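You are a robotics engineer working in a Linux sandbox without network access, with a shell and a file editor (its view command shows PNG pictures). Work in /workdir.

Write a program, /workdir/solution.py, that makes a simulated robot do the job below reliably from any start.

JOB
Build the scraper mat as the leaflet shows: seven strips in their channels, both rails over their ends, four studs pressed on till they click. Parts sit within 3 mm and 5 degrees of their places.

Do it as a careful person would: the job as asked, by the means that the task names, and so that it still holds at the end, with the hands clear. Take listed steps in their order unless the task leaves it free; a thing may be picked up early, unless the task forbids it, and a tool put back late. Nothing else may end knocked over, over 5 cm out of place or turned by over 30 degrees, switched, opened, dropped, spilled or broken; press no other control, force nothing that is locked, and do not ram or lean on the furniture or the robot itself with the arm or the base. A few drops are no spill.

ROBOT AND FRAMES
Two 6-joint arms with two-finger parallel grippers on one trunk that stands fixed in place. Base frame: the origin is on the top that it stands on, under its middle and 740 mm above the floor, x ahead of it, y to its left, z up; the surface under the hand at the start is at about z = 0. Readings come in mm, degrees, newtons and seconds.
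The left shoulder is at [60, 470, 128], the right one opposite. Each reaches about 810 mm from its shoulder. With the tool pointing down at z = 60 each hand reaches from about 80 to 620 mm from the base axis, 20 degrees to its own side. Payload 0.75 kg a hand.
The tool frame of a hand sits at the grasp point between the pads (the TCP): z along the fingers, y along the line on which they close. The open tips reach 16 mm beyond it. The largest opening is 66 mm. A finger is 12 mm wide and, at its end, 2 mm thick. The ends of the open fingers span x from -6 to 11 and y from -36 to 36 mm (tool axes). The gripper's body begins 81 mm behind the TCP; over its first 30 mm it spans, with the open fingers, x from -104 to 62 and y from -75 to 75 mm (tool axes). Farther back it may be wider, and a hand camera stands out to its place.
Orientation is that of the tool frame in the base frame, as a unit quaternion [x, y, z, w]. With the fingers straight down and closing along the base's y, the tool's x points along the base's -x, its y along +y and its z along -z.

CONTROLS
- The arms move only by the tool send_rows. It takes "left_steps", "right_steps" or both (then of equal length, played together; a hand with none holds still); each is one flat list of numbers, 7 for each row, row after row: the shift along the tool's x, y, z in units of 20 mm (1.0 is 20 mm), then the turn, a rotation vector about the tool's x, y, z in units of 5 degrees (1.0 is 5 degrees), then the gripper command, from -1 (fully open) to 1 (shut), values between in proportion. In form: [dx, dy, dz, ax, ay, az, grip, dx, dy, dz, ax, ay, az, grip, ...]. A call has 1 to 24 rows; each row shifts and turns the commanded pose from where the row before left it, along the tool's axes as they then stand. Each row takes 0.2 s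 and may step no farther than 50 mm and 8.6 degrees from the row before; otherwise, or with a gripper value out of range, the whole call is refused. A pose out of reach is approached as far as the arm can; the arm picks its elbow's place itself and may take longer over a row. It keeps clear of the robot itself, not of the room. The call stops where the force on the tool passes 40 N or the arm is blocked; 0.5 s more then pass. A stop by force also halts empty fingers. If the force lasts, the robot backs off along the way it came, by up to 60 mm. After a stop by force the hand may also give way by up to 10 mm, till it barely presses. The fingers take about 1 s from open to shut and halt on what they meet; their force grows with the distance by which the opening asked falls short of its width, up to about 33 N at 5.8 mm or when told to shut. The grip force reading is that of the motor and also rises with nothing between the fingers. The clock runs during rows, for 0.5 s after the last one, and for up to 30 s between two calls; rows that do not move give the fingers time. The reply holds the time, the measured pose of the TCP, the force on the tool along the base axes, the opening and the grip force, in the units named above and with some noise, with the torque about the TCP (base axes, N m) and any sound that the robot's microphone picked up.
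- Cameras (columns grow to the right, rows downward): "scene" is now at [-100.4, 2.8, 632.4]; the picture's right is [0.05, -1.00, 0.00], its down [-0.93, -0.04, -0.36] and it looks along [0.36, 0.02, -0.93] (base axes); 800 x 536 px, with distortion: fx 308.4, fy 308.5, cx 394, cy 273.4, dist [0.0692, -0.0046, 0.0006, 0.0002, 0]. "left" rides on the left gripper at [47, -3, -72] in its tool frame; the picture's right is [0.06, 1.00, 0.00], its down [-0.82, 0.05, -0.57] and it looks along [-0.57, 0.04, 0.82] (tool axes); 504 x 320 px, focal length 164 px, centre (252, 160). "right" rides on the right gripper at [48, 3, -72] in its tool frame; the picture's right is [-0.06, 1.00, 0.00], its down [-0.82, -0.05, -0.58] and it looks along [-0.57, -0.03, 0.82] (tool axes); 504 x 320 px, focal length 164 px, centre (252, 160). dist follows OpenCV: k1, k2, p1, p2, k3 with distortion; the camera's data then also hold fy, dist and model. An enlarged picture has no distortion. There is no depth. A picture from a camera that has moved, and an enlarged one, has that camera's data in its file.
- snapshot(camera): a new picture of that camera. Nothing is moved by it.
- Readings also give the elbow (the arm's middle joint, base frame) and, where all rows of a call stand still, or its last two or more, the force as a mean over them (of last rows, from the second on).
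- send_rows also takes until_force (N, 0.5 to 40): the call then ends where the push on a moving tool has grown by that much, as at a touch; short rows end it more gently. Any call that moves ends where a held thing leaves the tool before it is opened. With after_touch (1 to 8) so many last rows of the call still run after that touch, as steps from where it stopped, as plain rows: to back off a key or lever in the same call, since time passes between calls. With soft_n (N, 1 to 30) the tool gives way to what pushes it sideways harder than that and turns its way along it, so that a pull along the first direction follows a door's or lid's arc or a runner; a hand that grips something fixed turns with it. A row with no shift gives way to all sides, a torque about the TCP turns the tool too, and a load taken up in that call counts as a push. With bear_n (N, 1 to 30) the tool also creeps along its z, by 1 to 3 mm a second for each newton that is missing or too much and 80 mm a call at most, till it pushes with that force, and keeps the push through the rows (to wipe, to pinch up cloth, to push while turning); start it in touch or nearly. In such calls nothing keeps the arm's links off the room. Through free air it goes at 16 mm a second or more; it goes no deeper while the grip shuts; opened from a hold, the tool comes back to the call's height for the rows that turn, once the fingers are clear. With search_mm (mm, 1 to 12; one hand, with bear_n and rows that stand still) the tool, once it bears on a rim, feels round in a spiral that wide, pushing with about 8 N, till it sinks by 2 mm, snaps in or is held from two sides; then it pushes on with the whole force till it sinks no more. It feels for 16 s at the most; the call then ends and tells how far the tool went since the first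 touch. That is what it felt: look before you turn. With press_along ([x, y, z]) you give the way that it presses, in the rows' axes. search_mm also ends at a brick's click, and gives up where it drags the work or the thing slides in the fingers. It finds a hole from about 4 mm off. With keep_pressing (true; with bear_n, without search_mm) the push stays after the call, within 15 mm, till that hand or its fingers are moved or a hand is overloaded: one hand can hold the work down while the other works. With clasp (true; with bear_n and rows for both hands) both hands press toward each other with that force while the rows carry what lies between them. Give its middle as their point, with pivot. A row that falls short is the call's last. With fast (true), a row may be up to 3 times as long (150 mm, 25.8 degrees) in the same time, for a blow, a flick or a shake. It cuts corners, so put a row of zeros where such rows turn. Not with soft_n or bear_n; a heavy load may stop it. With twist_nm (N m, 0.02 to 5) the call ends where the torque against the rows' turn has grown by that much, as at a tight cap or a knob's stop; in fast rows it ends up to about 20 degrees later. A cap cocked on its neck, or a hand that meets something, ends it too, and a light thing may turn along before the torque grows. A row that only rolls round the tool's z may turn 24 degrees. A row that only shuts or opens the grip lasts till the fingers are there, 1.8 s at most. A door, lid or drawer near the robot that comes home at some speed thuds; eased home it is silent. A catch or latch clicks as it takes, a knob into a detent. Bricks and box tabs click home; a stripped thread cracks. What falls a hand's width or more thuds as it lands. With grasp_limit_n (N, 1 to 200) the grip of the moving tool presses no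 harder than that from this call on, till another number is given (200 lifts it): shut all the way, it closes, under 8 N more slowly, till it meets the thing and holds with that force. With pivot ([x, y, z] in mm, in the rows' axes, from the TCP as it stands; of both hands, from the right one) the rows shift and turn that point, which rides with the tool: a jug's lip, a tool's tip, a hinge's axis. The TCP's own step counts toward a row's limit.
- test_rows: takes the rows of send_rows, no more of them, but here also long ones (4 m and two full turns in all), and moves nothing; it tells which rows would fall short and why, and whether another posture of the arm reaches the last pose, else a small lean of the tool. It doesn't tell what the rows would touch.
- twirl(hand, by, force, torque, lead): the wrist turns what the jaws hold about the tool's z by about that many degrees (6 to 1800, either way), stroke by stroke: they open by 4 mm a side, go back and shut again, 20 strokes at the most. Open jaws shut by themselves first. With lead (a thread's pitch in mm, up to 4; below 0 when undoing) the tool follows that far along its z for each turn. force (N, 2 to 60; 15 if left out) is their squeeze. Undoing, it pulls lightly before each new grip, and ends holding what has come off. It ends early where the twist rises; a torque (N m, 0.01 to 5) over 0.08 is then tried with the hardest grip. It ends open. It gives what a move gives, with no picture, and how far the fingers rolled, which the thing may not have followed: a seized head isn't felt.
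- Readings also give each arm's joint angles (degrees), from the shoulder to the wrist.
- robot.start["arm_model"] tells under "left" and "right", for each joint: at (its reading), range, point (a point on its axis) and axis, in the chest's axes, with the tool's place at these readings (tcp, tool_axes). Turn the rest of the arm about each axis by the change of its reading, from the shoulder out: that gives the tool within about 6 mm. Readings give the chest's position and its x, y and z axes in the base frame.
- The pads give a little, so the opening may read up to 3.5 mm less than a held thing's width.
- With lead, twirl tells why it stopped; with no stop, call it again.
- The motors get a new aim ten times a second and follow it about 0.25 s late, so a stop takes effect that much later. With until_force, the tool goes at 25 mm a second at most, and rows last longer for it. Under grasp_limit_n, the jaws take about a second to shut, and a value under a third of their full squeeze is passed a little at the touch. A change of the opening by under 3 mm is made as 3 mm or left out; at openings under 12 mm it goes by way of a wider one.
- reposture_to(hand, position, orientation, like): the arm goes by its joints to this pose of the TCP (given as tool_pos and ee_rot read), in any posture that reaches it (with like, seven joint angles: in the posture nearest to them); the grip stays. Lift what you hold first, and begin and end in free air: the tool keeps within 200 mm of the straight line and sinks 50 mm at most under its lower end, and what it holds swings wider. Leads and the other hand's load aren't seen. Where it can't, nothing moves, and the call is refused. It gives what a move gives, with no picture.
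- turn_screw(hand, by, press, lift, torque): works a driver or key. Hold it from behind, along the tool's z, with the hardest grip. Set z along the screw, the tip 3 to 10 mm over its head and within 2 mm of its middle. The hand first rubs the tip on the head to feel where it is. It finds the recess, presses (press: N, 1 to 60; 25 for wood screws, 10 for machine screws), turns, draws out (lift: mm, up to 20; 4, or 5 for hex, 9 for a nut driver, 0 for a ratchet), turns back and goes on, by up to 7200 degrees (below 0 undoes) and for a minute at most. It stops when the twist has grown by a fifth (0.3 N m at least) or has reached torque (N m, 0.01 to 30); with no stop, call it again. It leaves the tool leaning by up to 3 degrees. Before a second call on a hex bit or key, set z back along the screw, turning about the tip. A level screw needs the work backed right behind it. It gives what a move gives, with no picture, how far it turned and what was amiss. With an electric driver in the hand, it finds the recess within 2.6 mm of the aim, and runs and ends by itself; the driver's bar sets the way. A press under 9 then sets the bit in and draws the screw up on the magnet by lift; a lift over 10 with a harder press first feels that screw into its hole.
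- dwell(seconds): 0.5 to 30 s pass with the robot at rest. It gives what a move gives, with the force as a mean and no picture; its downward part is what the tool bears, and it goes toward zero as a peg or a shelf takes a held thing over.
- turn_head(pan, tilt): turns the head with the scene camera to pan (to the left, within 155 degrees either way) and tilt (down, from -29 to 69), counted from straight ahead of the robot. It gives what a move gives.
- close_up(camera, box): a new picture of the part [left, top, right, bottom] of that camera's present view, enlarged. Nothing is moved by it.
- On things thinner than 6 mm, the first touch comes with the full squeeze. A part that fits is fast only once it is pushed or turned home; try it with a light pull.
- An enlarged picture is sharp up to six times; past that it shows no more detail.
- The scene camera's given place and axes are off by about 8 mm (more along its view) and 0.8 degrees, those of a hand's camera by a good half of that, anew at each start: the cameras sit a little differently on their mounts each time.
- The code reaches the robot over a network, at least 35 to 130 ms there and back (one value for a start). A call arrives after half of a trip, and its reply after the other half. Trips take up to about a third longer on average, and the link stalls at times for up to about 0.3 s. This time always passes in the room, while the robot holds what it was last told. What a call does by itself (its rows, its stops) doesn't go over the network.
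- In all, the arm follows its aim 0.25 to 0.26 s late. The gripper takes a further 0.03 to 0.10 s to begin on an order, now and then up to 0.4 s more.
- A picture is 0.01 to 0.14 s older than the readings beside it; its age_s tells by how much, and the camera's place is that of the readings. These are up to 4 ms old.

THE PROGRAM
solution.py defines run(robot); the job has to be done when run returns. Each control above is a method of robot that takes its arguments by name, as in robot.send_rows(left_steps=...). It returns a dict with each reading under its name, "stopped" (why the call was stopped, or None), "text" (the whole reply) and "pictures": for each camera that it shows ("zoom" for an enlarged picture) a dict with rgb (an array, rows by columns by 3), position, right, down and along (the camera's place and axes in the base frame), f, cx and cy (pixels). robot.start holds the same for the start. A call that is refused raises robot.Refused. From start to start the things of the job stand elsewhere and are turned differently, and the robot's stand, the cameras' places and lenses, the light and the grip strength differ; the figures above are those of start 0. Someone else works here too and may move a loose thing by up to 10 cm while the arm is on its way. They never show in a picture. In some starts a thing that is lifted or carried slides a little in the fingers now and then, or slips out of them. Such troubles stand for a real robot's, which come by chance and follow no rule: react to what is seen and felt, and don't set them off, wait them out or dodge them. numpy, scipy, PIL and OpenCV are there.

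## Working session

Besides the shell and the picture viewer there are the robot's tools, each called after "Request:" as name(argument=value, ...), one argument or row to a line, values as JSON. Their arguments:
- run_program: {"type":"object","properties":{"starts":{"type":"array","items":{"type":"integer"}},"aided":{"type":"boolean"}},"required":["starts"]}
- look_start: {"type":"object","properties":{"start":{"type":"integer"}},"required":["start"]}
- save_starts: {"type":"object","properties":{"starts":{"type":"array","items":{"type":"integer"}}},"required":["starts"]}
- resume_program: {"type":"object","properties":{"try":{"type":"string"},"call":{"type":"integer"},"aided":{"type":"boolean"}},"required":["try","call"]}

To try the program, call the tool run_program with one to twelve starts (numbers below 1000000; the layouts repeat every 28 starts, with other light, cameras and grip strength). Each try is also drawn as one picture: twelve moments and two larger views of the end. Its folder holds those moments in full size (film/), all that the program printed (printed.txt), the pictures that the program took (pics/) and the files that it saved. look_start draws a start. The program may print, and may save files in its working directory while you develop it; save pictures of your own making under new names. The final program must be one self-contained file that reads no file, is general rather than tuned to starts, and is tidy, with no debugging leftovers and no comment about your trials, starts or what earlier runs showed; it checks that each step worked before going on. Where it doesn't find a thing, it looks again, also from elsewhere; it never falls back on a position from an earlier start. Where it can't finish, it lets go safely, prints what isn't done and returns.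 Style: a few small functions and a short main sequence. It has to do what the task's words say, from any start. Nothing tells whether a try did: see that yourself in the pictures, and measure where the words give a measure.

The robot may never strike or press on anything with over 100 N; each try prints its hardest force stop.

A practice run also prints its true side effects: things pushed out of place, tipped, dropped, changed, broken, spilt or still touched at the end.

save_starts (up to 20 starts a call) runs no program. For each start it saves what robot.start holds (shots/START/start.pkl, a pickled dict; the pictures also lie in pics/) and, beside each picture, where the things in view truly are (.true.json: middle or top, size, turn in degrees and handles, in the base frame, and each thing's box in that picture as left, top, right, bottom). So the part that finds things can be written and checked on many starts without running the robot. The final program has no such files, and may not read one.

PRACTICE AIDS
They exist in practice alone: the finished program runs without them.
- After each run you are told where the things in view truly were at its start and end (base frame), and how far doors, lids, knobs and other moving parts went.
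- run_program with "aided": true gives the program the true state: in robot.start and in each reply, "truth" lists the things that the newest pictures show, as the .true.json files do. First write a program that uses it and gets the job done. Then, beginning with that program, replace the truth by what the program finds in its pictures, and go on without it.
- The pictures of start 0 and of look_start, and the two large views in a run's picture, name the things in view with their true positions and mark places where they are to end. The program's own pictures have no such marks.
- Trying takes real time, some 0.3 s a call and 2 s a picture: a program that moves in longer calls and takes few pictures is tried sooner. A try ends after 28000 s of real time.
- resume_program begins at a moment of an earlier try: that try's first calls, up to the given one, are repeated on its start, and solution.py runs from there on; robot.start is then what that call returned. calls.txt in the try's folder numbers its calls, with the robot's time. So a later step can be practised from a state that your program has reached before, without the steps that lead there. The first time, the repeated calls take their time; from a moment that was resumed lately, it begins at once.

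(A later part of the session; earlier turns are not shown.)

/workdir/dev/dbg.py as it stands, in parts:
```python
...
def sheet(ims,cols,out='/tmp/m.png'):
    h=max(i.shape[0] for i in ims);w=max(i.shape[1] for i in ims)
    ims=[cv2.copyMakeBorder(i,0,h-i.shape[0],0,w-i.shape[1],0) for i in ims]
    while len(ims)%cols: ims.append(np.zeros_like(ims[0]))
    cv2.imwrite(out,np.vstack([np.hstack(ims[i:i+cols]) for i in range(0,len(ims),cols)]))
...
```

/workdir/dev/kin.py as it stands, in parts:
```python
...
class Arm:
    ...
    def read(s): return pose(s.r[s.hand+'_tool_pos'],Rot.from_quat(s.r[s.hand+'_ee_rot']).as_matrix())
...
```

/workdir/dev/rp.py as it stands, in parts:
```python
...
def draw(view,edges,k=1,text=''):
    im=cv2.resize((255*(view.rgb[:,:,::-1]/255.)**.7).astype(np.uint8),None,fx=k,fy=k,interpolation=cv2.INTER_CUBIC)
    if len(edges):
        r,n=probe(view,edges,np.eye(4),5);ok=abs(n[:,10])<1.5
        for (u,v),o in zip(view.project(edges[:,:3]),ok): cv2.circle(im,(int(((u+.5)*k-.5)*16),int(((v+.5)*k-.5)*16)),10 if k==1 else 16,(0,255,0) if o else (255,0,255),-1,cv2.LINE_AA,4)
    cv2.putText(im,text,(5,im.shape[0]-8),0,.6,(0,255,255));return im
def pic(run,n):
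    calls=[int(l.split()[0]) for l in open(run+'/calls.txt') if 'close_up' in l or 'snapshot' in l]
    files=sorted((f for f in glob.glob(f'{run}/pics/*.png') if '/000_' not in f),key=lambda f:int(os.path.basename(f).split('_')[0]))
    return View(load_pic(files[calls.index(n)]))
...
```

```bash
cd /workdir; cat > /tmp/a.py <<'E'
exec(open('/workdir/dev/rp.py').read())
ims=[]
for run,c in (('017_start111',47),('017_start122',295),('017_start121',636),('017_start113',352)):
    v=pic('runs/'+run,c);ims.append(draw(v,[],1,f'{run} {c}'))
sheet(ims,2)
E
python3 /tmp/a.py
```

```text
(no output)
```

View /tmp/m.png

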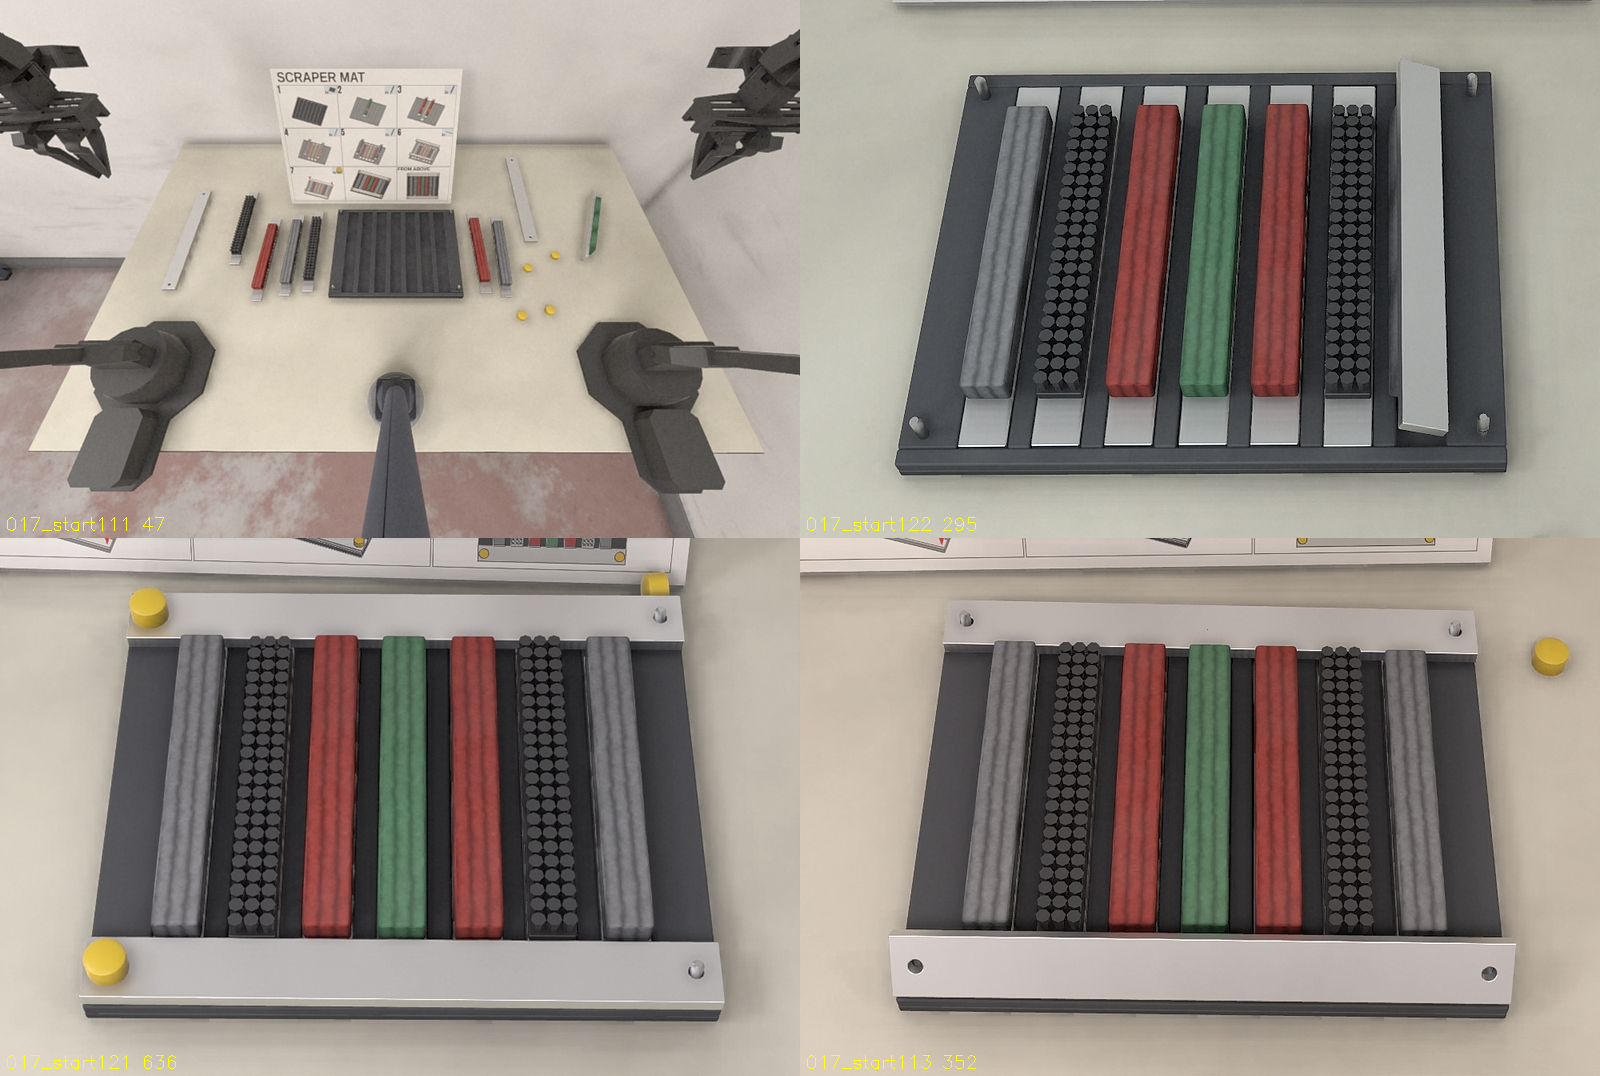

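```bash
cd /workdir; python3 - <<'E'
import re,glob,numpy as np,collections
D=collections.defaultdict(list)
for f in sorted(glob.glob('runs/01[67]_*/log.txt')):
    L=open(f).read().split('\n')
    for l in L:
        if ' PICK ' in l: break
        m=re.match(r'\[(\d+)\]\s+refit (\w+) match ([\d.]+) ([\d.]+)',l)
        if m: D[m[2]].append((f[5:17],int(m[1]),float(m[3]),float(m[4])))
for k,v in D.items():
    a=np.array([x[1:] for x in v]);
    # close-up fits: those with a call number differing from the previous entry
    print(k,len(v),'x',np.percentile(a[:,1],[0,2,10,50]).round(2),'y',np.percentile(a[:,2],[0,2,10,50]).round(2))
E
grep -h -B3 "left the tool" runs/01[567]_*/log.txt | grep -v TEXT | grep -v learn | cut -c1-150 | head -70
```

```text
bed 72 x [0.58 0.58 0.72 1.  ] y [0.2 0.3 0.8 1. ]
leaflet 41 x [0.   0.   0.75 1.  ] y [0.   0.05 0.06 0.76]
green 36 x [0.73 0.9  1.   1.  ] y [0.97 0.98 1.   1.  ]
red 72 x [0.87 0.98 1.   1.  ] y [0.66 0.94 0.96 0.99]
brush 72 x [0.77 0.95 0.96 0.99] y [0.63 0.68 0.74 0.96]
grey 72 x [0.96 0.98 1.   1.  ] y [0.8  0.8  0.94 1.  ]
rail 72 x [0.86 0.97 1.   1.  ] y [0.96 0.99 1.   1.  ]
stud 144 x [0.56 0.66 0.99 1.  ] y [0.64 0.72 0.95 1.  ]
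[29]   refit green match 1.00 0.96 moved [-0.09 -0.05 -0.    0.    0.   -0.04] at [ 345.7 -260.    -0.    -0.     0.     0.1]
[30]   r 4 at [ 344.9 -259.9   12.9] off [-0.8  0.1  0.9] [ 0.3 -0.2 -0.2] dq [ 0.01 -0.43  0.42  0.17 -0.38  0.07] F [2.1 0.2 5.6] gap 33.0 0.1 t 21.
[31]   r 1 at [ 344.1 -259.7   11.9] off [-0.8  0.2 -1. ] [-0.1  0.1  0.1] dq [ 0.1  0.1  0.1  0.  -0.1  0. ] F [-2.7 -1.3  7.8] gap 22.1 33.1 t 22.9
[32] STOPPED stopped in row 5 (right hand): the held thing left the tool; the commanded pose is now the measured one
[32]   r 5 at [ 344.  -259.3   58.9] off [0. 0. 0.] [ 0.  0. -0.] dq [0. 0. 0. 0. 0. 0.] F [2.4 1.8 1.3] gap 0.0 25.6 t 25.0
[32] TROUBLE in pick stopped in row 5 (right hand): the held thing left the tool; the commanded pose is now the measured one
--
[88]   l 1 at [370.  363.9  10. ] off [-0.2  0.1 -1.7] [ 0.1  0.2 -0. ] dq [ 0.   0.3  0.   0.  -0.1  0. ] F [-3.8 -0.5  4.7] gap 22.1 32.7 t 93.0
[89]   l 5 at [369.4 363.4  57.9] off [-0.7 -0.5 -2.1] [-0.2 -0.   0.2] dq [-0.03  0.06  0.38  0.25 -0.55  0.06] F [ 0.3 -0.9 -8.7] gap 22.1 32.8 t 94
[89] PICK -> [0.4 0.  2.  0.  0.1 0. ]
[90] STOPPED stopped in row 6 (left hand): the held thing left the tool; the commanded pose is now the measured one
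--
[304]   l 1 at [449.  610.7   2.4] off [-0.3 -1.4 -0.5] [ 0.1  0.1 -0.4] dq [ 0.2  0.   0.1 -0.1  0.  -0.1] F [7.4 3.6 0.9] gap 31.1 33.1 t 334.3
[305]   l 5 at [448.5 609.5  50.8] off [-0.5 -1.2 -1.6] [-0.1  0.4 -0.4] dq [ 0.11  0.24 -0.06  0.03  0.25 -0.25] F [-1.   0.2 -8.4] gap 31.1 33.3 t 3
[305] PICK -> [ 1.4  0.   1.1  0.  -0.2  0. ]
[306] STOPPED stopped in row 14 (left hand): the held thing left the tool; the commanded pose is now the measured one
--
[40]   r 1 at [ 448.1 -484.3   10.3] off [-0.2  0.1 -1. ] [ 0.  -0.  -0.1] dq [ 0.   0.1  0.1  0.  -0.2  0.1] F [6.8 0.3 9.4] gap 22.0 32.5 t 23.8
[41]   r 5 at [ 445.9 -484.1   57.3] off [-2.2  0.2 -3. ] [0.  0.3 0.1] dq [-0.01  0.07  0.53  0.06 -0.35 -0.15] F [-0.1  0.4 -9.4] gap 22.0 32.7 t 25
[41] PICK -> [0.  0.  1.7 0.  0.  0. ]
[42] STOPPED stopped in row 4 (right hand): the held thing left the tool; the commanded pose is now the measured one
--
[136]   l 1 at [342.1   6.5  21.4] off [-0.4 -0.1 -0.2] [-0.1  0.3  0. ] dq [-0.1  0.   0.   0.4  0.  -0.2] F [ 2.2 -5.   0.2] gap 22.0 32.7 t 142.1
[137]   l 5 at [341.9   6.4  71.5] off [-0.2 -0.1  0.1] [-0.3  0.2  0.2] dq [-0.1  -0.14  0.22  0.33 -0.27  0.06] F [-0.8  0.2 -7.6] gap 23.0 0.1 t 14
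[137] PICK -> [ 0.7  0.   0.5  0.  -0.2  0. ]
[138] STOPPED stopped in row 1 (left hand): the held thing left the tool; the commanded pose is now the measured one
--
[259]   r 4 at [ 363.  -112.5   13.4] off [1.2 0.7 1.4] [-0.   0.1 -0.3] dq [-0.07  0.17 -0.58  0.03  0.5   0.26] F [2.1 3.4 5.5] gap 43.0 0.0 t 311.3
[260]   r 1 at [ 362.4 -113.8   10.9] off [ 0.6 -0.6 -1.1] [-0.  -0.1 -0. ] dq [-0.07  0.07  0.12 -0.07 -0.2  -0.04] F [11.4 12.3 -1.4] gap 43.0 0.0 t
[261]   r 1 at [ 362.6 -113.6   11.7] off [0.1 0.1 0.8] [ 0.1 -0.1  0.4] dq [ 0.  -0.1  0.   0.   0.  -0.4] F [ 9.6 11.3  0.1] gap 22.0 31.9 t 313.4
[262] STOPPED stopped in row 5 (right hand): the held thing left the tool; the commanded pose is now the measured one
[262]   r 6 at [ 361.9 -113.    51.2] off [0. 0. 0.] [ 0. -0. -0.] dq [0. 0. 0. 0. 0. 0.] F [1.3 2.3 1.6] gap 0.0 22.1 t 315.5
[262] TROUBLE in pick stopped in row 5 (right hand): the held thing left the tool; the commanded pose is now the measured one
--
[452]   r 1 at [ 481.8 -181.4    6.5] off [0. 0. 0.] [-0. -0.  0.] dq [0. 0. 0. 0. 0. 0.] F [ 0.6 -1.2  4.4] gap 18.9 31.9 t 564.7
[453]   r 5 at [ 482.2 -179.9   53.8] off [ 0.4  1.5 -2.7] [0.1 0.3 0.1] dq [ 0.02  0.56 -0.46  0.22  0.1  -0.14] F [-2.3 -2.  -7.3] gap 18.9 32.1 t 5
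[453] PICK -> [-1.6  0.  -1.5  0.   0.2  0. ]
[454] STOPPED stopped in row 8 (right hand): the held thing left the tool; the commanded pose is now the measured one
--
[86]   l 4 at [355.3 451.5  12.9] off [-1.7 -0.5  0.9] [ 0.  -0.  -0.2] dq [ 0.15 -0.42  0.32 -0.07  0.06 -0.01] F [-0.2 -0.1  4.8] gap 43.0 0.0 t 93.
[87]   l 1 at [356.9 451.3  10.7] off [-0.1 -0.6 -1.3] [ 0.  -0.1  0.2] dq [ 0.15  0.08  0.22 -0.07 -0.44  0.39] F [-9.3  0.3  2.6] gap 43.0 0.0 t 94.
[88]   l 1 at [358.8 451.7  10.7] off [ 1.9  0.4 -0. ] [ 0.  -0.   0.2] dq [-0.1  0.3 -0.4  0.   0.1  0.1] F [-7.8  0.2 -0.1] gap 22.1 26.1 t 95.6
[89] STOPPED stopped in row 6 (left hand): the held thing left the tool; the commanded pose is now the measured one
[89]   l 6 at [359.3 452.7  60.1] off [0. 0. 0.] [0. 0. 0.] dq [0. 0. 0. 0. 0. 0.] F [4.8 0.1 2. ] gap 0.0 21.0 t 97.9
[89] TROUBLE in pick stopped in row 6 (left hand): the held thing left the tool; the commanded pose is now the measured one
--
[269]   l 1 at [405.8 359.3  10.6] off [ 0.   1.  -0.8] [-0.1 -0.1 -0.4] dq [-0.2  0.   0.2  0.1 -0.3 -0.7] F [ 6.7 -3.7  1.4] gap 22.1 25.6 t 302.2
[270]   l 5 at [406.2 360.   60.1] off [ 0.4  0.7 -0.5] [-0.2 -0.1 -0.3] dq [-0.21 -0.05  0.17  0.17 -0.32 -0.54] F [ 0.7 -1.1 -7.9] gap 23.0 0.0 t 30
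[270] PICK -> [0.4 0.  1.4 0.  0.  0. ]
[271] STOPPED stopped in row 1 (left hand): the held thing left the tool; the commanded pose is now the measured one
--
[174]   l 1 at [310.7 490.3  11. ] off [-0.   0.3  0. ] [ 0.1  0.  -0.1] dq [ 0.   0.   0.  -0.1  0.   0. ] F [-4.7 -0.3  1.2] gap 22.0 33.2 t 200.0
[175]   l 6 at [310.1 491.4  60.4] off [-0.7  1.1 -0.6] [-0.1 -0.  -0. ] dq [-0.32 -0.04  0.18  0.1  -0.15 -0.42] F [ 0.2  0.3 -8.5] gap 22.0 33.3 t 2
[175] PICK -> [ 0.7  0.   1.   0.  -0.1  0. ]
[176] STOPPED stopped in row 8 (left hand): the held thing left the tool; the commanded pose is now the measured one
--
[296]   r 1 at [ 429.5 -433.9    2.1] off [-0.7  0.3 -1.4] [ 0.2  0.2 -0.1] dq [-0.05  0.16  0.09  0.27 -0.11 -0.08] F [-8.9 -1.5  2.3] gap 52.8 0.0 t
[297]   r 1 at [ 430.3 -434.     3. ] off [ 0.1  0.2 -0.5] [-0.1  0.1  0.1] dq [ 0.05  0.16 -0.11 -0.03  0.09 -0.08] F [ 2.2 -1.3 -7.6] gap 52.8 0.2 t
[298]   r 1 at [ 430.6 -433.5    4.2] off [0.3 0.5 1.2] [ 0.2 -0.2 -0. ] dq [ 0.  -0.2  0.   0.2  0.  -0.1] F [5.2 1.5 0. ] gap 31.1 33.2 t 347.2
[299] STOPPED stopped in row 6 (right hand): the held thing left the tool; the commanded pose is now the measured one
[299]   r 6 at [ 430.6 -433.8   52.6] off [0. 0. 0.] [-0.  0.  0.] dq [0. 0. 0. 0. 0. 0.] F [ 0.3 -0.7 -0.3] gap 0.0 24.4 t 349.5
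[299] TROUBLE in pick stopped in row 6 (right hand): the held thing left the tool; the commanded pose is now the measured one
--
[248]   l 1 at [360.9 376.1  10.7] off [-0.9  0.3 -0.9] [0.1 0.2 0. ] dq [0.  0.1 0.1 0.  0.  0. ] F [ 0.  -0.1  6.9] gap 22.1 32.9 t 265.8
[249]   l 5 at [359.1 376.6  58.2] off [-1.8  0.5 -2.5] [0.3 0.8 0. ] dq [ 0.01  0.46  0.01 -0.    0.33  0.02] F [-0.5 -0.7 -9.8] gap 18.9 0.1 t 267.4
[249] PICK -> [0.4 0.  1.3 0.  0.  0. ]
[250] STOPPED stopped in row 1 (left hand): the held thing left the tool; the commanded pose is now the measured one
--
[632] TROUBLE in sight the part doesn't show in the fingers
[632] RECOVER
```

```bash
cd /workdir; sed -n 1,140p runs/017_start114/log.txt | cut -c1-200
```

```text
[2]   l 1 at [302.3 469.  278. ] off [-1.1  0.4 -0.2] [-0.  0.  0.] dq [-0.1 -0.2  0.2  0.   0.  -0.1] F [11.  -1.4  7.7] gap 65.9 0.0 t 2.6
[4]   l 1 at [302.1 469.6 277.5] off [-1.3  1.  -0.7] [-0.2  0.1  0.1] dq [-0.4 -0.2  0.3  0.2  0.  -0.3] F [ 9.6 -1.1  4.9] gap 38.0 0.0 t 3.9
[6]   l 1 at [302.1 469.9 277.5] off [-1.3  1.3 -0.7] [-0.   0.1  0. ] dq [-0.3 -0.2  0.3  0.   0.  -0.3] F [7.8 2.1 5.5] gap 14.1 0.0 t 5.1
[7] FINGERS left True [-5.3  2.3 -5.6  0.1 -0.3 -0.2]
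[9]   r 1 at [ 302.2 -470.   278.5] off [-0.8 -0.4  0.3] [ 0.  -0.1  0.1] dq [-0.1 -0.2  0.1  0.   0.  -0.2] F [11.7  1.8  7.3] gap 65.9 0.1 t 7.8
[11]   r 1 at [ 302.2 -470.4  278.5] off [-0.8 -0.9  0.3] [ 0.  -0.1 -0. ] dq [-0.2 -0.2  0.1  0.   0.  -0.2] F [8.3 1.5 4.3] gap 38.0 0.1 t 9.0
[13]   r 1 at [ 302.2 -470.4  278.5] off [-0.8 -0.9  0.3] [ 0.  -0.1 -0. ] dq [-0.2 -0.2  0.1  0.   0.  -0.2] F [9.7 0.3 5.5] gap 14.1 0.1 t 10.3
[14] FINGERS right True [ 0.  -1.8 -5.4 -0.1 -0.4  0. ]
[18]   refit bed match 0.59 0.85 moved [ 5.52  2.34  0.   -0.    0.   -0.42] at [349.5  86.3   0.   -0.    0.   -0.4]
[18]   refit bed match 1.00 1.00 moved [-3.78 -0.64  3.39 -0.58 -0.35 -0.21] at [345.7  85.7   3.4  -0.6  -0.4  -0.6]
[18]   refit bed match 1.00 1.00 moved [-0.02 -0.    0.03 -0.01  0.   -0.01] at [345.7  85.7   0.   -0.    0.   -0.6]
[18] DO_STEP green [0. 0.]
[19]   refit bed match 1.00 1.00 moved [-0.02 -0.04 -0.   -0.    0.   -0.  ] at [345.7  85.7  -0.   -0.    0.   -0.6]
[20]   refit leaflet match 1.00 0.94 moved [-0.94 -4.83  0.    0.   -0.   -1.23] at [503.1 107.2   0.    0.   -0.   -1.2]
[21]   refit leaflet match 0.98 0.73 moved [-0.34  0.36 -0.   -0.    0.   -0.17] at [502.7 107.5  -0.    0.    0.   -1.4]
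[21]   refit green match 1.00 1.00 moved [ 0.21  1.39 -0.   -0.    0.    1.1 ] at [ 340.2 -226.6   -0.    -0.     0.     1.1]
[22]   refit green match 1.00 1.00 moved [ 0.51  0.2  -0.   -0.    0.   -0.01] at [ 340.7 -226.4   -0.    -0.     0.     1.1]
[22]   refit red match 1.00 0.97 moved [-1.17 -2.45 -0.   -0.    0.   -1.1 ] at [446.8 401.5  -0.   -0.    0.   -1.1]
[23]   refit red match 1.00 0.99 moved [ 1.13  0.13  0.    0.   -0.   -0.13] at [448.  401.7   0.    0.   -0.   -1.2]
[23]   refit red match 1.00 0.96 moved [ 1.39 -1.41  0.    0.   -0.    0.05] at [321.4 -97.4   0.    0.   -0.    0.1]
[24]   refit red match 1.00 0.99 moved [ 1.04 -0.03 -0.    0.    0.   -0.09] at [322.4 -97.4   0.    0.    0.   -0. ]
[24]   refit brush match 1.00 0.99 moved [ 0.36 -1.15 -0.    0.   -0.   -0.27] at [340.3 286.8  -0.    0.   -0.   -3.3]
[25]   refit brush match 0.96 0.79 moved [ 0.91  0.3   0.    0.   -0.    0.08] at [341.2 287.1   0.    0.   -0.   -3.2]
[25]   refit brush match 1.00 1.00 moved [ 1.24 -1.06  0.    0.   -0.    0.52] at [325.2 490.9   0.    0.   -0.    0.5]
[26]   refit brush match 0.96 0.80 moved [ 1.    0.22  0.    0.   -0.    0.04] at [326.2 491.2   0.    0.   -0.    0.6]
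[26]   refit grey match 1.00 0.94 moved [-1.38 -4.23 -0.    0.    0.   -2.01] at [262.6 339.8  -0.    0.    0.   -2. ]
[27]   refit grey match 1.00 0.94 moved [ 0.95  0.45  0.    0.   -0.   -0.01] at [263.6 340.2   0.    0.   -0.   -2. ]
[27]   refit grey match 1.00 1.00 moved [ 1.31  0.04  0.    0.   -0.   -0.82] at [ 309.3 -168.1    0.     0.    -0.    -6.8]
[28]   refit grey match 1.00 0.99 moved [ 0.7   0.23 -0.    0.    0.   -0.05] at [ 310.  -167.9    0.     0.     0.    -6.9]
[28]   refit rail match 1.00 1.00 moved [ 2.83 -0.81  0.    0.   -0.    0.35] at [370.5 586.5   0.    0.   -0.  -14.7]
[29]   refit rail match 1.00 1.00 moved [ 0.58  0.78  0.   -0.   -0.    0.04] at [371.3 587.1   0.   -0.   -0.  -14.6]
[29]   refit rail match 1.00 1.00 moved [-1.54 -0.37 -0.   -0.    0.    0.11] at [ 374.4 -344.3   -0.    -0.     0.    -2.9]
[30]   refit rail match 1.00 1.00 moved [ 1.11 -0.08 -0.    0.    0.    0.  ] at [ 375.5 -344.4   -0.     0.     0.    -2.9]
[30]   refit stud match 1.00 1.00 moved [2.16 0.36 0.   0.   0.   0.  ] at [ 458.2 -175.6    0.     0.     0.     0. ]
[31]   refit stud match 1.00 1.00 moved [ 0.99  0.2   0.   -0.   -0.   -0.  ] at [ 459.2 -175.4    0.    -0.    -0.     0. ]
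[31]   refit stud match 1.00 1.00 moved [ 1.44  0.6  -0.    0.    0.    0.  ] at [ 353.4 -283.4   -0.     0.     0.     0. ]
[32]   refit stud match 1.00 1.00 moved [ 0.64  0.4   0.   -0.   -0.   -0.  ] at [ 354.1 -283.     0.    -0.    -0.     0. ]
[32]   refit stud match 1.00 1.00 moved [ 0.81 -1.82  0.    0.    0.    0.  ] at [ 532.8 -213.8    0.     0.     0.     0. ]
[33]   refit stud match 1.00 1.00 moved [ 0.91 -0.66  0.   -0.   -0.   -0.  ] at [ 533.7 -214.5    0.     0.    -0.     0. ]
[33]   refit stud match 1.00 1.00 moved [ 1.84  0.14 -0.   -0.   -0.    0.  ] at [ 161.8 -171.9   -0.    -0.    -0.     0. ]
[34]   refit stud match 1.00 1.00 moved [ 0.57  0.11  0.    0.    0.   -0.  ] at [ 162.4 -171.8    0.     0.     0.     0. ]
[34] PICK right green 0 0 cost 0.2 [ 340.7 -226.4   -0.    -0.     0.     1.1] [130.   0.   0.   0.   0.  90.]
[35]   r 15 at [ 339.3 -229.6   75.8] off [-1.4 -3.2  3.8] [ 0.7 -0.4 -0.4] dq [-0.38 -1.32  1.    0.27 -0.42 -0.13] F [-7.5 -7.8 -0.9] gap 42.9 0.0 t 25.1
[36]   learn r 200 match 0.85 0.87 382 shift [ -3.3 -16.1  -0.3] [ 0.38  1.6  -1.03] 
[36]   learn r 1 match 0.97 0.91 342 shift [-0.1 -0.1 -0. ] [ 0.    0.02 -0.01] 
[36]   refit green match 1.00 1.00 moved [ 0.06  0.09 -0.    0.   -0.   -0.01] at [ 340.8 -226.3   -0.    -0.     0.     1.1]
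[37]   r 3 at [ 340.1 -225.1   29.5] off [-0.6  1.2 -0.5] [-0.2  0.3  0.3] dq [ 0.18  0.32 -0.38  0.04  0.42 -0.17] F [-6.2 -6.7  0.9] gap 42.9 0.1 t 26.4
[38]   learn r 200 match 0.98 0.92 257 shift [ 0.1 -0.5 -0.5] [-0.05  0.01 -0.09] 
[38]   learn r 1 match 0.98 0.92 255 shift [ 0. -0. -0.] [-0.01 -0.   -0.02] 
[38]   refit green match 1.00 0.96 moved [-0.1   0.02 -0.   -0.   -0.   -0.01] at [ 340.7 -226.3   -0.    -0.     0.     1.1]
[39]   r 4 at [ 342.3 -224.3   13.8] off [1.7 2.  1.8] [ 0.1 -0.2  0.1] dq [ 0.11  0.09 -0.57 -0.1   0.29  0.09] F [0.4 1.1 5.8] gap 42.9 0.1 t 27.9
[40]   r 1 at [ 341.1 -228.1   10. ] off [ 0.4 -1.8 -2. ] [-0.1 -0.   0.1] dq [-0.19  0.09  0.33 -0.1  -0.41 -0.21] F [ 9.4  9.9 -2.7] gap 42.9 0.1 t 28.8
[41]   r 1 at [ 340.9 -227.3   11.7] off [ 0.2 -1.1 -0.3] [-0.  -0.1 -0.3] dq [-0.09 -0.11  0.23 -0.1  -0.21  0.29] F [ 1.6 -0.2 -7.9] gap 42.9 0.1 t 29.6
[42]   r 1 at [ 341.1 -225.9   13.7] off [0.2 1.4 2. ] [ 0.3  0.1 -0.1] dq [ 0.  -0.1 -0.3  0.3  0.3 -0.1] F [5.8 5.1 0. ] gap 22.0 33.2 t 30.7
[43]   r 6 at [ 339.8 -224.3   62.6] off [-1.3  1.6 -1.1] [-0.1  0.1  0.1] dq [ 0.3   0.18 -0.02  0.02 -0.06  0.17] F [ 1.6  1.1 -8.5] gap 22.0 32.9 t 32.5
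[43] PICK -> [-0.4  0.  -1.7  0.   0.   0. ]
[44]   r 18 at [132.   -2.9  64.8] off [ 2.  -3.4  1.1] [ 0.   0.1 -0. ] dq [-0.33 -0.68  0.91  0.11 -0.25 -0.32] F [ -2.  -16.2  -1.5] gap 22.0 33.0 t 37.0
[44] PUT_DOWN [130.   0.   0.   0.   0.  90.]
[45]   learn r 200 match 0.99 0.96 257 shift [-3.6 -2.2 -1.7] [-0.28  0.02  0.26] [ 0.  0.  0.  0. -0.  0.]
[45]   learn r 1 match 1.00 1.00 204 shift [ 0.  -0.  -0.1] [ 0.01 -0.04  0.01] [ 0.  0.  0.  0. -0.  0.]
[46]   learn r 100 match 0.45 0.93 87 shift [0. 0. 0.] [-0.  0.  0.] [ 0.4  0.  -0.3 -0.  -0.1  0.1]
[46]   learn r 100 match 1.00 1.00 38 shift [ 0.4 -0.1 -0. ] [0.03 0.13 0.06] [-0.2 -0.   0.  -0.  -0.2  0.1]
[47]   r 5 at [130.3   3.4  22.6] off [0.3 3.1 0.6] [ 0.2 -0.1  0.1] dq [ 0.06  0.41 -0.85 -0.1   0.26 -0.01] F [0.8 1.3 4.7] gap 22.0 33.2 t 38.8
[48]   r 1 at [129.2   0.3  18.2] off [-0.8 -0.  -3.8] [-0.2  0.1  0.1] dq [ 0.06  0.41  0.05  0.1  -0.24 -0.11] F [ 1.6 17.6 -2.9] gap 22.0 32.7 t 39.6
[49]   r 1 at [129.7  -1.7  20. ] off [-0.3 -2.  -2. ] [-0.6  0.2 -0.1] dq [-0.04  0.21  0.05  0.1   0.36 -0.01] F [-0.7  1.5 -8.7] gap 22.0 32.6 t 40.4
[50]   r 3 at [131.    2.4  17.4] off [1.  2.2 5.5] [ 0.8 -0.2  0. ] dq [-0.05 -0.55 -0.16 -0.1  -0.07 -0.01] F [1.  3.6 3.6] gap 22.0 33.4 t 41.5
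[51]   r 1 at [131.5   3.2  18.4] off [0.5 0.7 1. ] [ 0.1 -0.1  0. ] dq [ 0.   0.  -0.2 -0.1  0.1  0. ] F [-1.  -4.7 -4.6] gap 31.9 0.0 t 42.8
[52]   r 6 at [131.4   2.9  71.7] off [-0.1 -0.2  3.3] [ 0.6 -0.1 -0. ] dq [ 0.01 -0.68  0.5  -0.01 -0.41  0.03] F [ 1.   1.6 -6.8] gap 31.9 0.0 t 44.6
[54]   r 25 at [ 300.3 -468.8  281. ] off [0.3 1.3 1. ] [ 0.  -0.3  0.3] dq [ 0.29 -0.11 -0.1   0.01 -0.11  0.04] F [-7.6  0.4 -8.9] gap 31.9 0.1 t 51.2
[55]   refit bed match 1.00 1.00 moved [-0.  0. -0. -0.  0.  0.] at [345.7  85.7  -0.   -0.    0.   -0.6]
[56]   refit leaflet match 1.00 0.94 moved [ 0.05 -0.18  0.    0.   -0.    0.06] at [502.8 107.3   0.    0.    0.   -1.3]
[56]   refit green match 1.00 1.00 moved [ 1.75 -0.52  0.    0.   -0.   -0.14] at [130.5   1.7   0.    0.   -0.   89.9]
[56]   refit red match 1.00 0.97 moved [-0.68 -0.17 -0.   -0.    0.    0.04] at [447.3 401.5  -0.    0.   -0.   -1.2]
[56]   refit red match 1.00 0.97 moved [-0.74  0.   -0.    0.   -0.    0.08] at [321.7 -97.4  -0.    0.    0.    0. ]
[56]   refit brush match 1.00 0.99 moved [-0.68 -0.26 -0.    0.   -0.   -0.06] at [340.5 286.9   0.    0.   -0.   -3.2]
[56]   refit brush match 1.00 1.00 moved [-0.7  -0.25 -0.    0.   -0.   -0.08] at [325.5 490.9   0.    0.   -0.    0.5]
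[56]   refit grey match 1.00 0.90 moved [-0.76 -0.46 -0.    0.   -0.   -0.04] at [262.8 339.8   0.    0.   -0.   -2.1]
[56]   refit grey match 1.00 1.00 moved [-0.69 -0.17 -0.    0.    0.   -0.03] at [ 309.3 -168.    -0.     0.     0.    -6.9]
[56]   refit rail match 1.00 1.00 moved [-0.47 -0.66 -0.    0.   -0.   -0.02] at [370.7 586.6   0.   -0.   -0.  -14.6]
[56]   refit rail match 1.00 1.00 moved [-0.74 -0.   -0.   -0.    0.   -0.02] at [ 374.8 -344.4   -0.     0.     0.    -2.9]
[56]   refit stud match 1.00 1.00 moved [ 0.   -0.02 -0.    0.    0.    0.  ] at [ 459.2 -175.5    0.    -0.    -0.     0. ]
[56]   refit stud match 1.00 1.00 moved [-0.05 -0.08 -0.    0.    0.    0.  ] at [ 354.  -283.1    0.    -0.    -0.     0. ]
[56]   refit stud match 1.00 1.00 moved [-0.03 -0.02 -0.    0.    0.    0.  ] at [ 533.7 -214.5    0.     0.    -0.     0. ]
[56]   refit stud match 1.00 1.00 moved [-0.24 -0.09 -0.   -0.   -0.    0.  ] at [ 162.2 -171.8    0.     0.     0.     0. ]
[56] PICK left green 0 0 cost 0.3 [130.   0.   0.  -0.  -0. -90.] [345.7  85.7   5.   -0.    0.   -0.6]
[58]   l 25 at [132.4   2.2  77.8] off [2.4 2.2 5.8] [-0.6 -0.1  0.4] dq [-0.33 -1.15  0.74  0.01 -0.23  0.12] F [-2.8 16.7 -2.4] gap 42.9 0.0 t 58.3
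[59]   learn l 200 match 0.98 0.99 397 shift [ 2.9 -2.   3.6] [2.12 4.19 2.09] 
[59]   learn l 1 match 0.99 0.98 383 shift [ 0.3  0.2 -0.6] [ 0.07 -0.1   0.09] 
[59]   refit green match 1.00 0.98 moved [-0.43  0.03  0.   -0.    0.   -0.08] at [130.    0.4   0.    0.    0.  -90.1]
[60]   l 3 at [130.6  -0.4  32.2] off [ 0.6 -0.8  2.2] [ 0.   0.  -0.5] dq [-0.08 -0.01 -0.44  0.05  0.47 -0.63] F [ 1.2 -2.6  4.5] gap 42.9 0.1 t 59.7
[61]   l 1 at [130.5   0.2  29.3] off [ 0.5 -0.3 -0.7] [-0.2  0.  -0. ] dq [-0.08 -0.01  0.16  0.05 -0.33 -0.13] F [ 0.5 -2.5  5.7] gap 42.9 0.0 t 60.5
[62]   learn l 200 match 0.83 0.46 277 shift [ 1.   1.6 -0.7] [ 0.12 -0.    0.08] 
[62]   learn l 1 match 0.74 0.45 277 shift [ 0.1  0.1 -0.2] [-0.03 -0.05 -0.03] 
[62]   refit green match 0.00 0.00 moved [ 0. -0.  0.  0. -0. -0.] at [130.    0.4   0.    0.    0.  -90.1]
[62] TROUBLE in pick the green is no longer there
[62] RECOVER
[63]   l 6 at [130.2   4.   79.6] off [-1.5  2.1 -5.4] [ 0.3 -0.1  0.3] dq [ 0.2   0.09  0.94 -0.11 -0.73  0.54] F [ 0.2  0.  -8. ] gap 42.9 0.0 t 62.4
[66]   l 25 at [299.5 470.  276.6] off [-0.5  0.1 -3.4] [-0.1  0.3  0.1] dq [-0.13  0.02  0.66  0.12 -0.33  0.03] F [-8.  -1.8 -9.3] gap 42.9 0.1 t 69.6
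[67]   refit bed match 1.00 1.00 moved [ 0.   -0.01 -0.   -0.    0.   -0.  ] at [345.7  85.7  -0.   -0.    0.   -0.6]
[68]   refit leaflet match 1.00 0.97 moved [ 0.14 -0.13  0.    0.   -0.    0.04] at [502.9 107.4   0.    0.    0.   -1.4]
[68]   refit green match 0.00 0.00 moved [-0. -0.  0. -0.  0. -0.] at [130.    0.4   0.    0.    0.  -90.1]
[68]   refit red match 1.00 0.97 moved [-0.72 -0.17 -0.    0.    0.   -0.04] at [447.2 401.5  -0.    0.   -0.   -1.3]
[68]   refit red match 1.00 0.96 moved [-0.82 -0.03 -0.   -0.    0.    0.1 ] at [321.6 -97.5  -0.    0.    0.    0.1]
[68]   refit brush match 1.00 0.99 moved [-0.88 -0.29 -0.    0.    0.   -0.02] at [340.3 286.8  -0.    0.   -0.   -3.2]
[68]   refit brush match 1.00 1.00 moved [-0.77 -0.15 -0.    0.   -0.   -0.02] at [325.5 491.    0.    0.   -0.    0.5]
[68]   refit grey match 1.00 0.94 moved [-0.77 -0.49 -0.    0.   -0.   -0.03] at [262.8 339.7   0.    0.   -0.   -2. ]
[68]   refit grey match 1.00 1.00 moved [-0.65 -0.03 -0.    0.   -0.    0.05] at [ 309.4 -167.9   -0.     0.     0.    -6.8]
[68]   refit rail match 1.00 1.00 moved [-0.6  -0.75 -0.    0.   -0.   -0.03] at [370.5 586.5   0.    0.   -0.  -14.6]
[68]   refit rail match 1.00 1.00 moved [-0.68 -0.03 -0.   -0.    0.   -0.01] at [ 374.9 -344.4   -0.     0.     0.    -2.9]
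[68]   refit stud match 1.00 1.00 moved [-0.   -0.02 -0.    0.    0.    0.  ] at [ 459.2 -175.5    0.    -0.    -0.     0. ]
[68]   refit stud match 1.00 1.00 moved [-0.04 -0.04 -0.    0.    0.    0.  ] at [ 354. -283.    0.   -0.   -0.    0.]
[68]   refit stud match 1.00 1.00 moved [-0.02 -0.02 -0.    0.    0.    0.  ] at [ 533.7 -214.5    0.     0.    -0.     0. ]
[68]   refit stud match 1.00 1.00 moved [-0.21 -0.07 -0.   -0.   -0.    0.  ] at [ 162.2 -171.8    0.     0.     0.     0. ]
[68]   refit green match 1.00 1.00 moved [ 0.66 -0.57 -0.    0.    0.   -0.24] at [167.4  55.3  -0.    0.    0.  -90.2]
[69]   refit green match 1.00 1.00 moved [-0.24  0.14 -0.   -0.   -0.   -0.05] at [167.6  55.6  -0.   -0.    0.  -90.3]
[69] PICK left green 0 0 cost 0.3 [167.6  55.6  -0.   -0.    0.  -90.3] [345.7  85.7   5.   -0.    0.   -0.6]
[70]   l 22 at [168.2  54.4  73.8] off [ 0.7 -1.1  1.8] [-0.1 -0.1  0.5] dq [-0.03  0.05 -0.44 -0.05  0.32  0.52] F [-2.2 13.  -0.6] gap 42.9 0.1 t 76.6
[71]   learn l 200 match 1.00 0.98 521 shift [-0.1  0.  -2. ] [-0.36 -0.06 -0.23] 
[71]   learn l 1 match 1.00 0.98 515 shift [ 0.   0.1 -0.2] [-0.05 -0.02 -0.02] 
[71]   refit green match 1.00 0.98 moved [ 0.04 -0.2   0.    0.    0.    0.01] at [167.4  55.6  -0.   -0.    0.  -90.3]
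[72]   l 2 at [166.1  55.2  32.2] off [-1.2 -0.4  2.2] [ 0.1 -0.1 -0.6] dq [ 0.24 -0.12 -0.3  -0.12  0.53 -0.3 ] F [ 1.1 -2.2  4.9] gap 42.9 0.1 t 77.8
[73]   l 1 at [167.8  54.2  28.9] off [ 0.4 -1.4 -1.1] [-0.1 -0.1  0. ] dq [ 0.04  0.28 -0.2  -0.12 -0.17  0.1 ] F [ 0.4 -1.6  4.9] gap 42.9 0.1 t 78.5
[74]   learn l 200 match 0.99 0.98 402 shift [ 0.8 -0.1 -0. ] [-0.04 -0.12  0.11] 
[74]   learn l 1 match 0.99 0.98 408 shift [ 0.  -0.  -0.1] [-0.   -0.05  0.02] 
[74]   refit green match 1.00 0.96 moved [ 0.22 -0.03  0.    0.   -0.   -0.08] at [167.3  55.3   0.   -0.    0.  -90.4]
[75]   l 4 at [169.   55.3  12.1] off [1.6 0.  0.1] [-0.4  0.1  0.4] dq [-0.31 -0.17  0.25  0.2  -0.45 -0.05] F [ 1.2 -3.1  5.9] gap 42.9 0.1 t 80.1
[76]   l 1 at [166.3  57.5  10.7] off [-1.1  2.1 -1.3] [0.4 0.3 0.1] dq [-0.01  0.03  0.25  0.2   0.15 -0.05] F [-2.1 12.  -0.2] gap 42.9 0.1 t 80.9
[77]   l 1 at [166.5  53.8  13.3] off [-0.9 -1.5  1.3] [-0.  -0.3 -0.5] dq [ 0.29  0.03 -0.35 -0.3   0.25 -0.05] F [-0.9  8.8 -0.8] gap 42.9 0.1 t 81.7
[78]   l 1 at [168.5  55.4  11.1] off [ 1.1  0.  -0.9] [-0.1 -0.1  0.1] dq [-0.11  0.03  0.15 -0.1  -0.35  0.05] F [  2.1 -11.9   0.2] gap 42.9 0.1 t 82.4
[79]   l 1 at [167.5  55.1  11.1] off [-0.9 -0.2 -0. ] [-0.1  0.2  0.2] dq [0.  0.  0.  0.3 0.  0. ] F [-0.3 -4.6  0.5] gap 22.0 32.9 t 83.6
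[80]   l 6 at [167.9  56.3  56.1] off [ 0.4  1.1 -5. ] [0.5 0.1 0.3] dq [-0.09  0.54  0.23  0.01 -0.26  0.18] F [-0.3 -1.1 -8.4] gap 22.0 33.1 t 85.4
[80] PICK -> [-0.2  0.   0.9  0.   0.2  0. ]
[81]   l 18 at [345.5  86.5  69.1] off [-0.4  0.8  3. ] [-0.3 -0.1 -0.7] dq [-0.05 -0.54  0.27  0.08 -0.   -0.78] F [-9.5 12.3 -3.1] gap 22.0 32.6 t 89.9
[81] SIGHT
[82]   refit bed match 1.00 0.99 moved [-0.   -0.05 -0.   -0.    0.   -0.01] at [345.7  85.6  -0.   -0.    0.   -0.6]
[83]   learn l 200 match 1.00 1.00 211 shift [ 0.7 -0.7  2. ] [-0.03  0.08 -0.01] [-0.  0.  0.  0.  0.  0.]
[83]   learn l 1 match 1.00 1.00 216 shift [ 0.2 -0.   0. ] [0.01 0.05 0.  ] [-0.  0.  0.  0.  0.  0.]
[83]   learn l 100 match 0.67 0.94 74 shift [0. 0. 0.] [ 0.  0. -0.] [ 0.4 -0.   0.6  0.   0.5  0. ]
[83]   learn l 100 match 1.00 1.00 76 shift [-0.4  0.1  0. ] [-0.04 -0.04  0.01] [-0.5  0.   0.1 -0.1 -0.2 -0. ]
[83] SIGHT -> [ 0.   0.3 60.7 -0.4  0.4 -0.7] grip [ -0.4   0.  -10.5  -0.    0.6   0. ]
```

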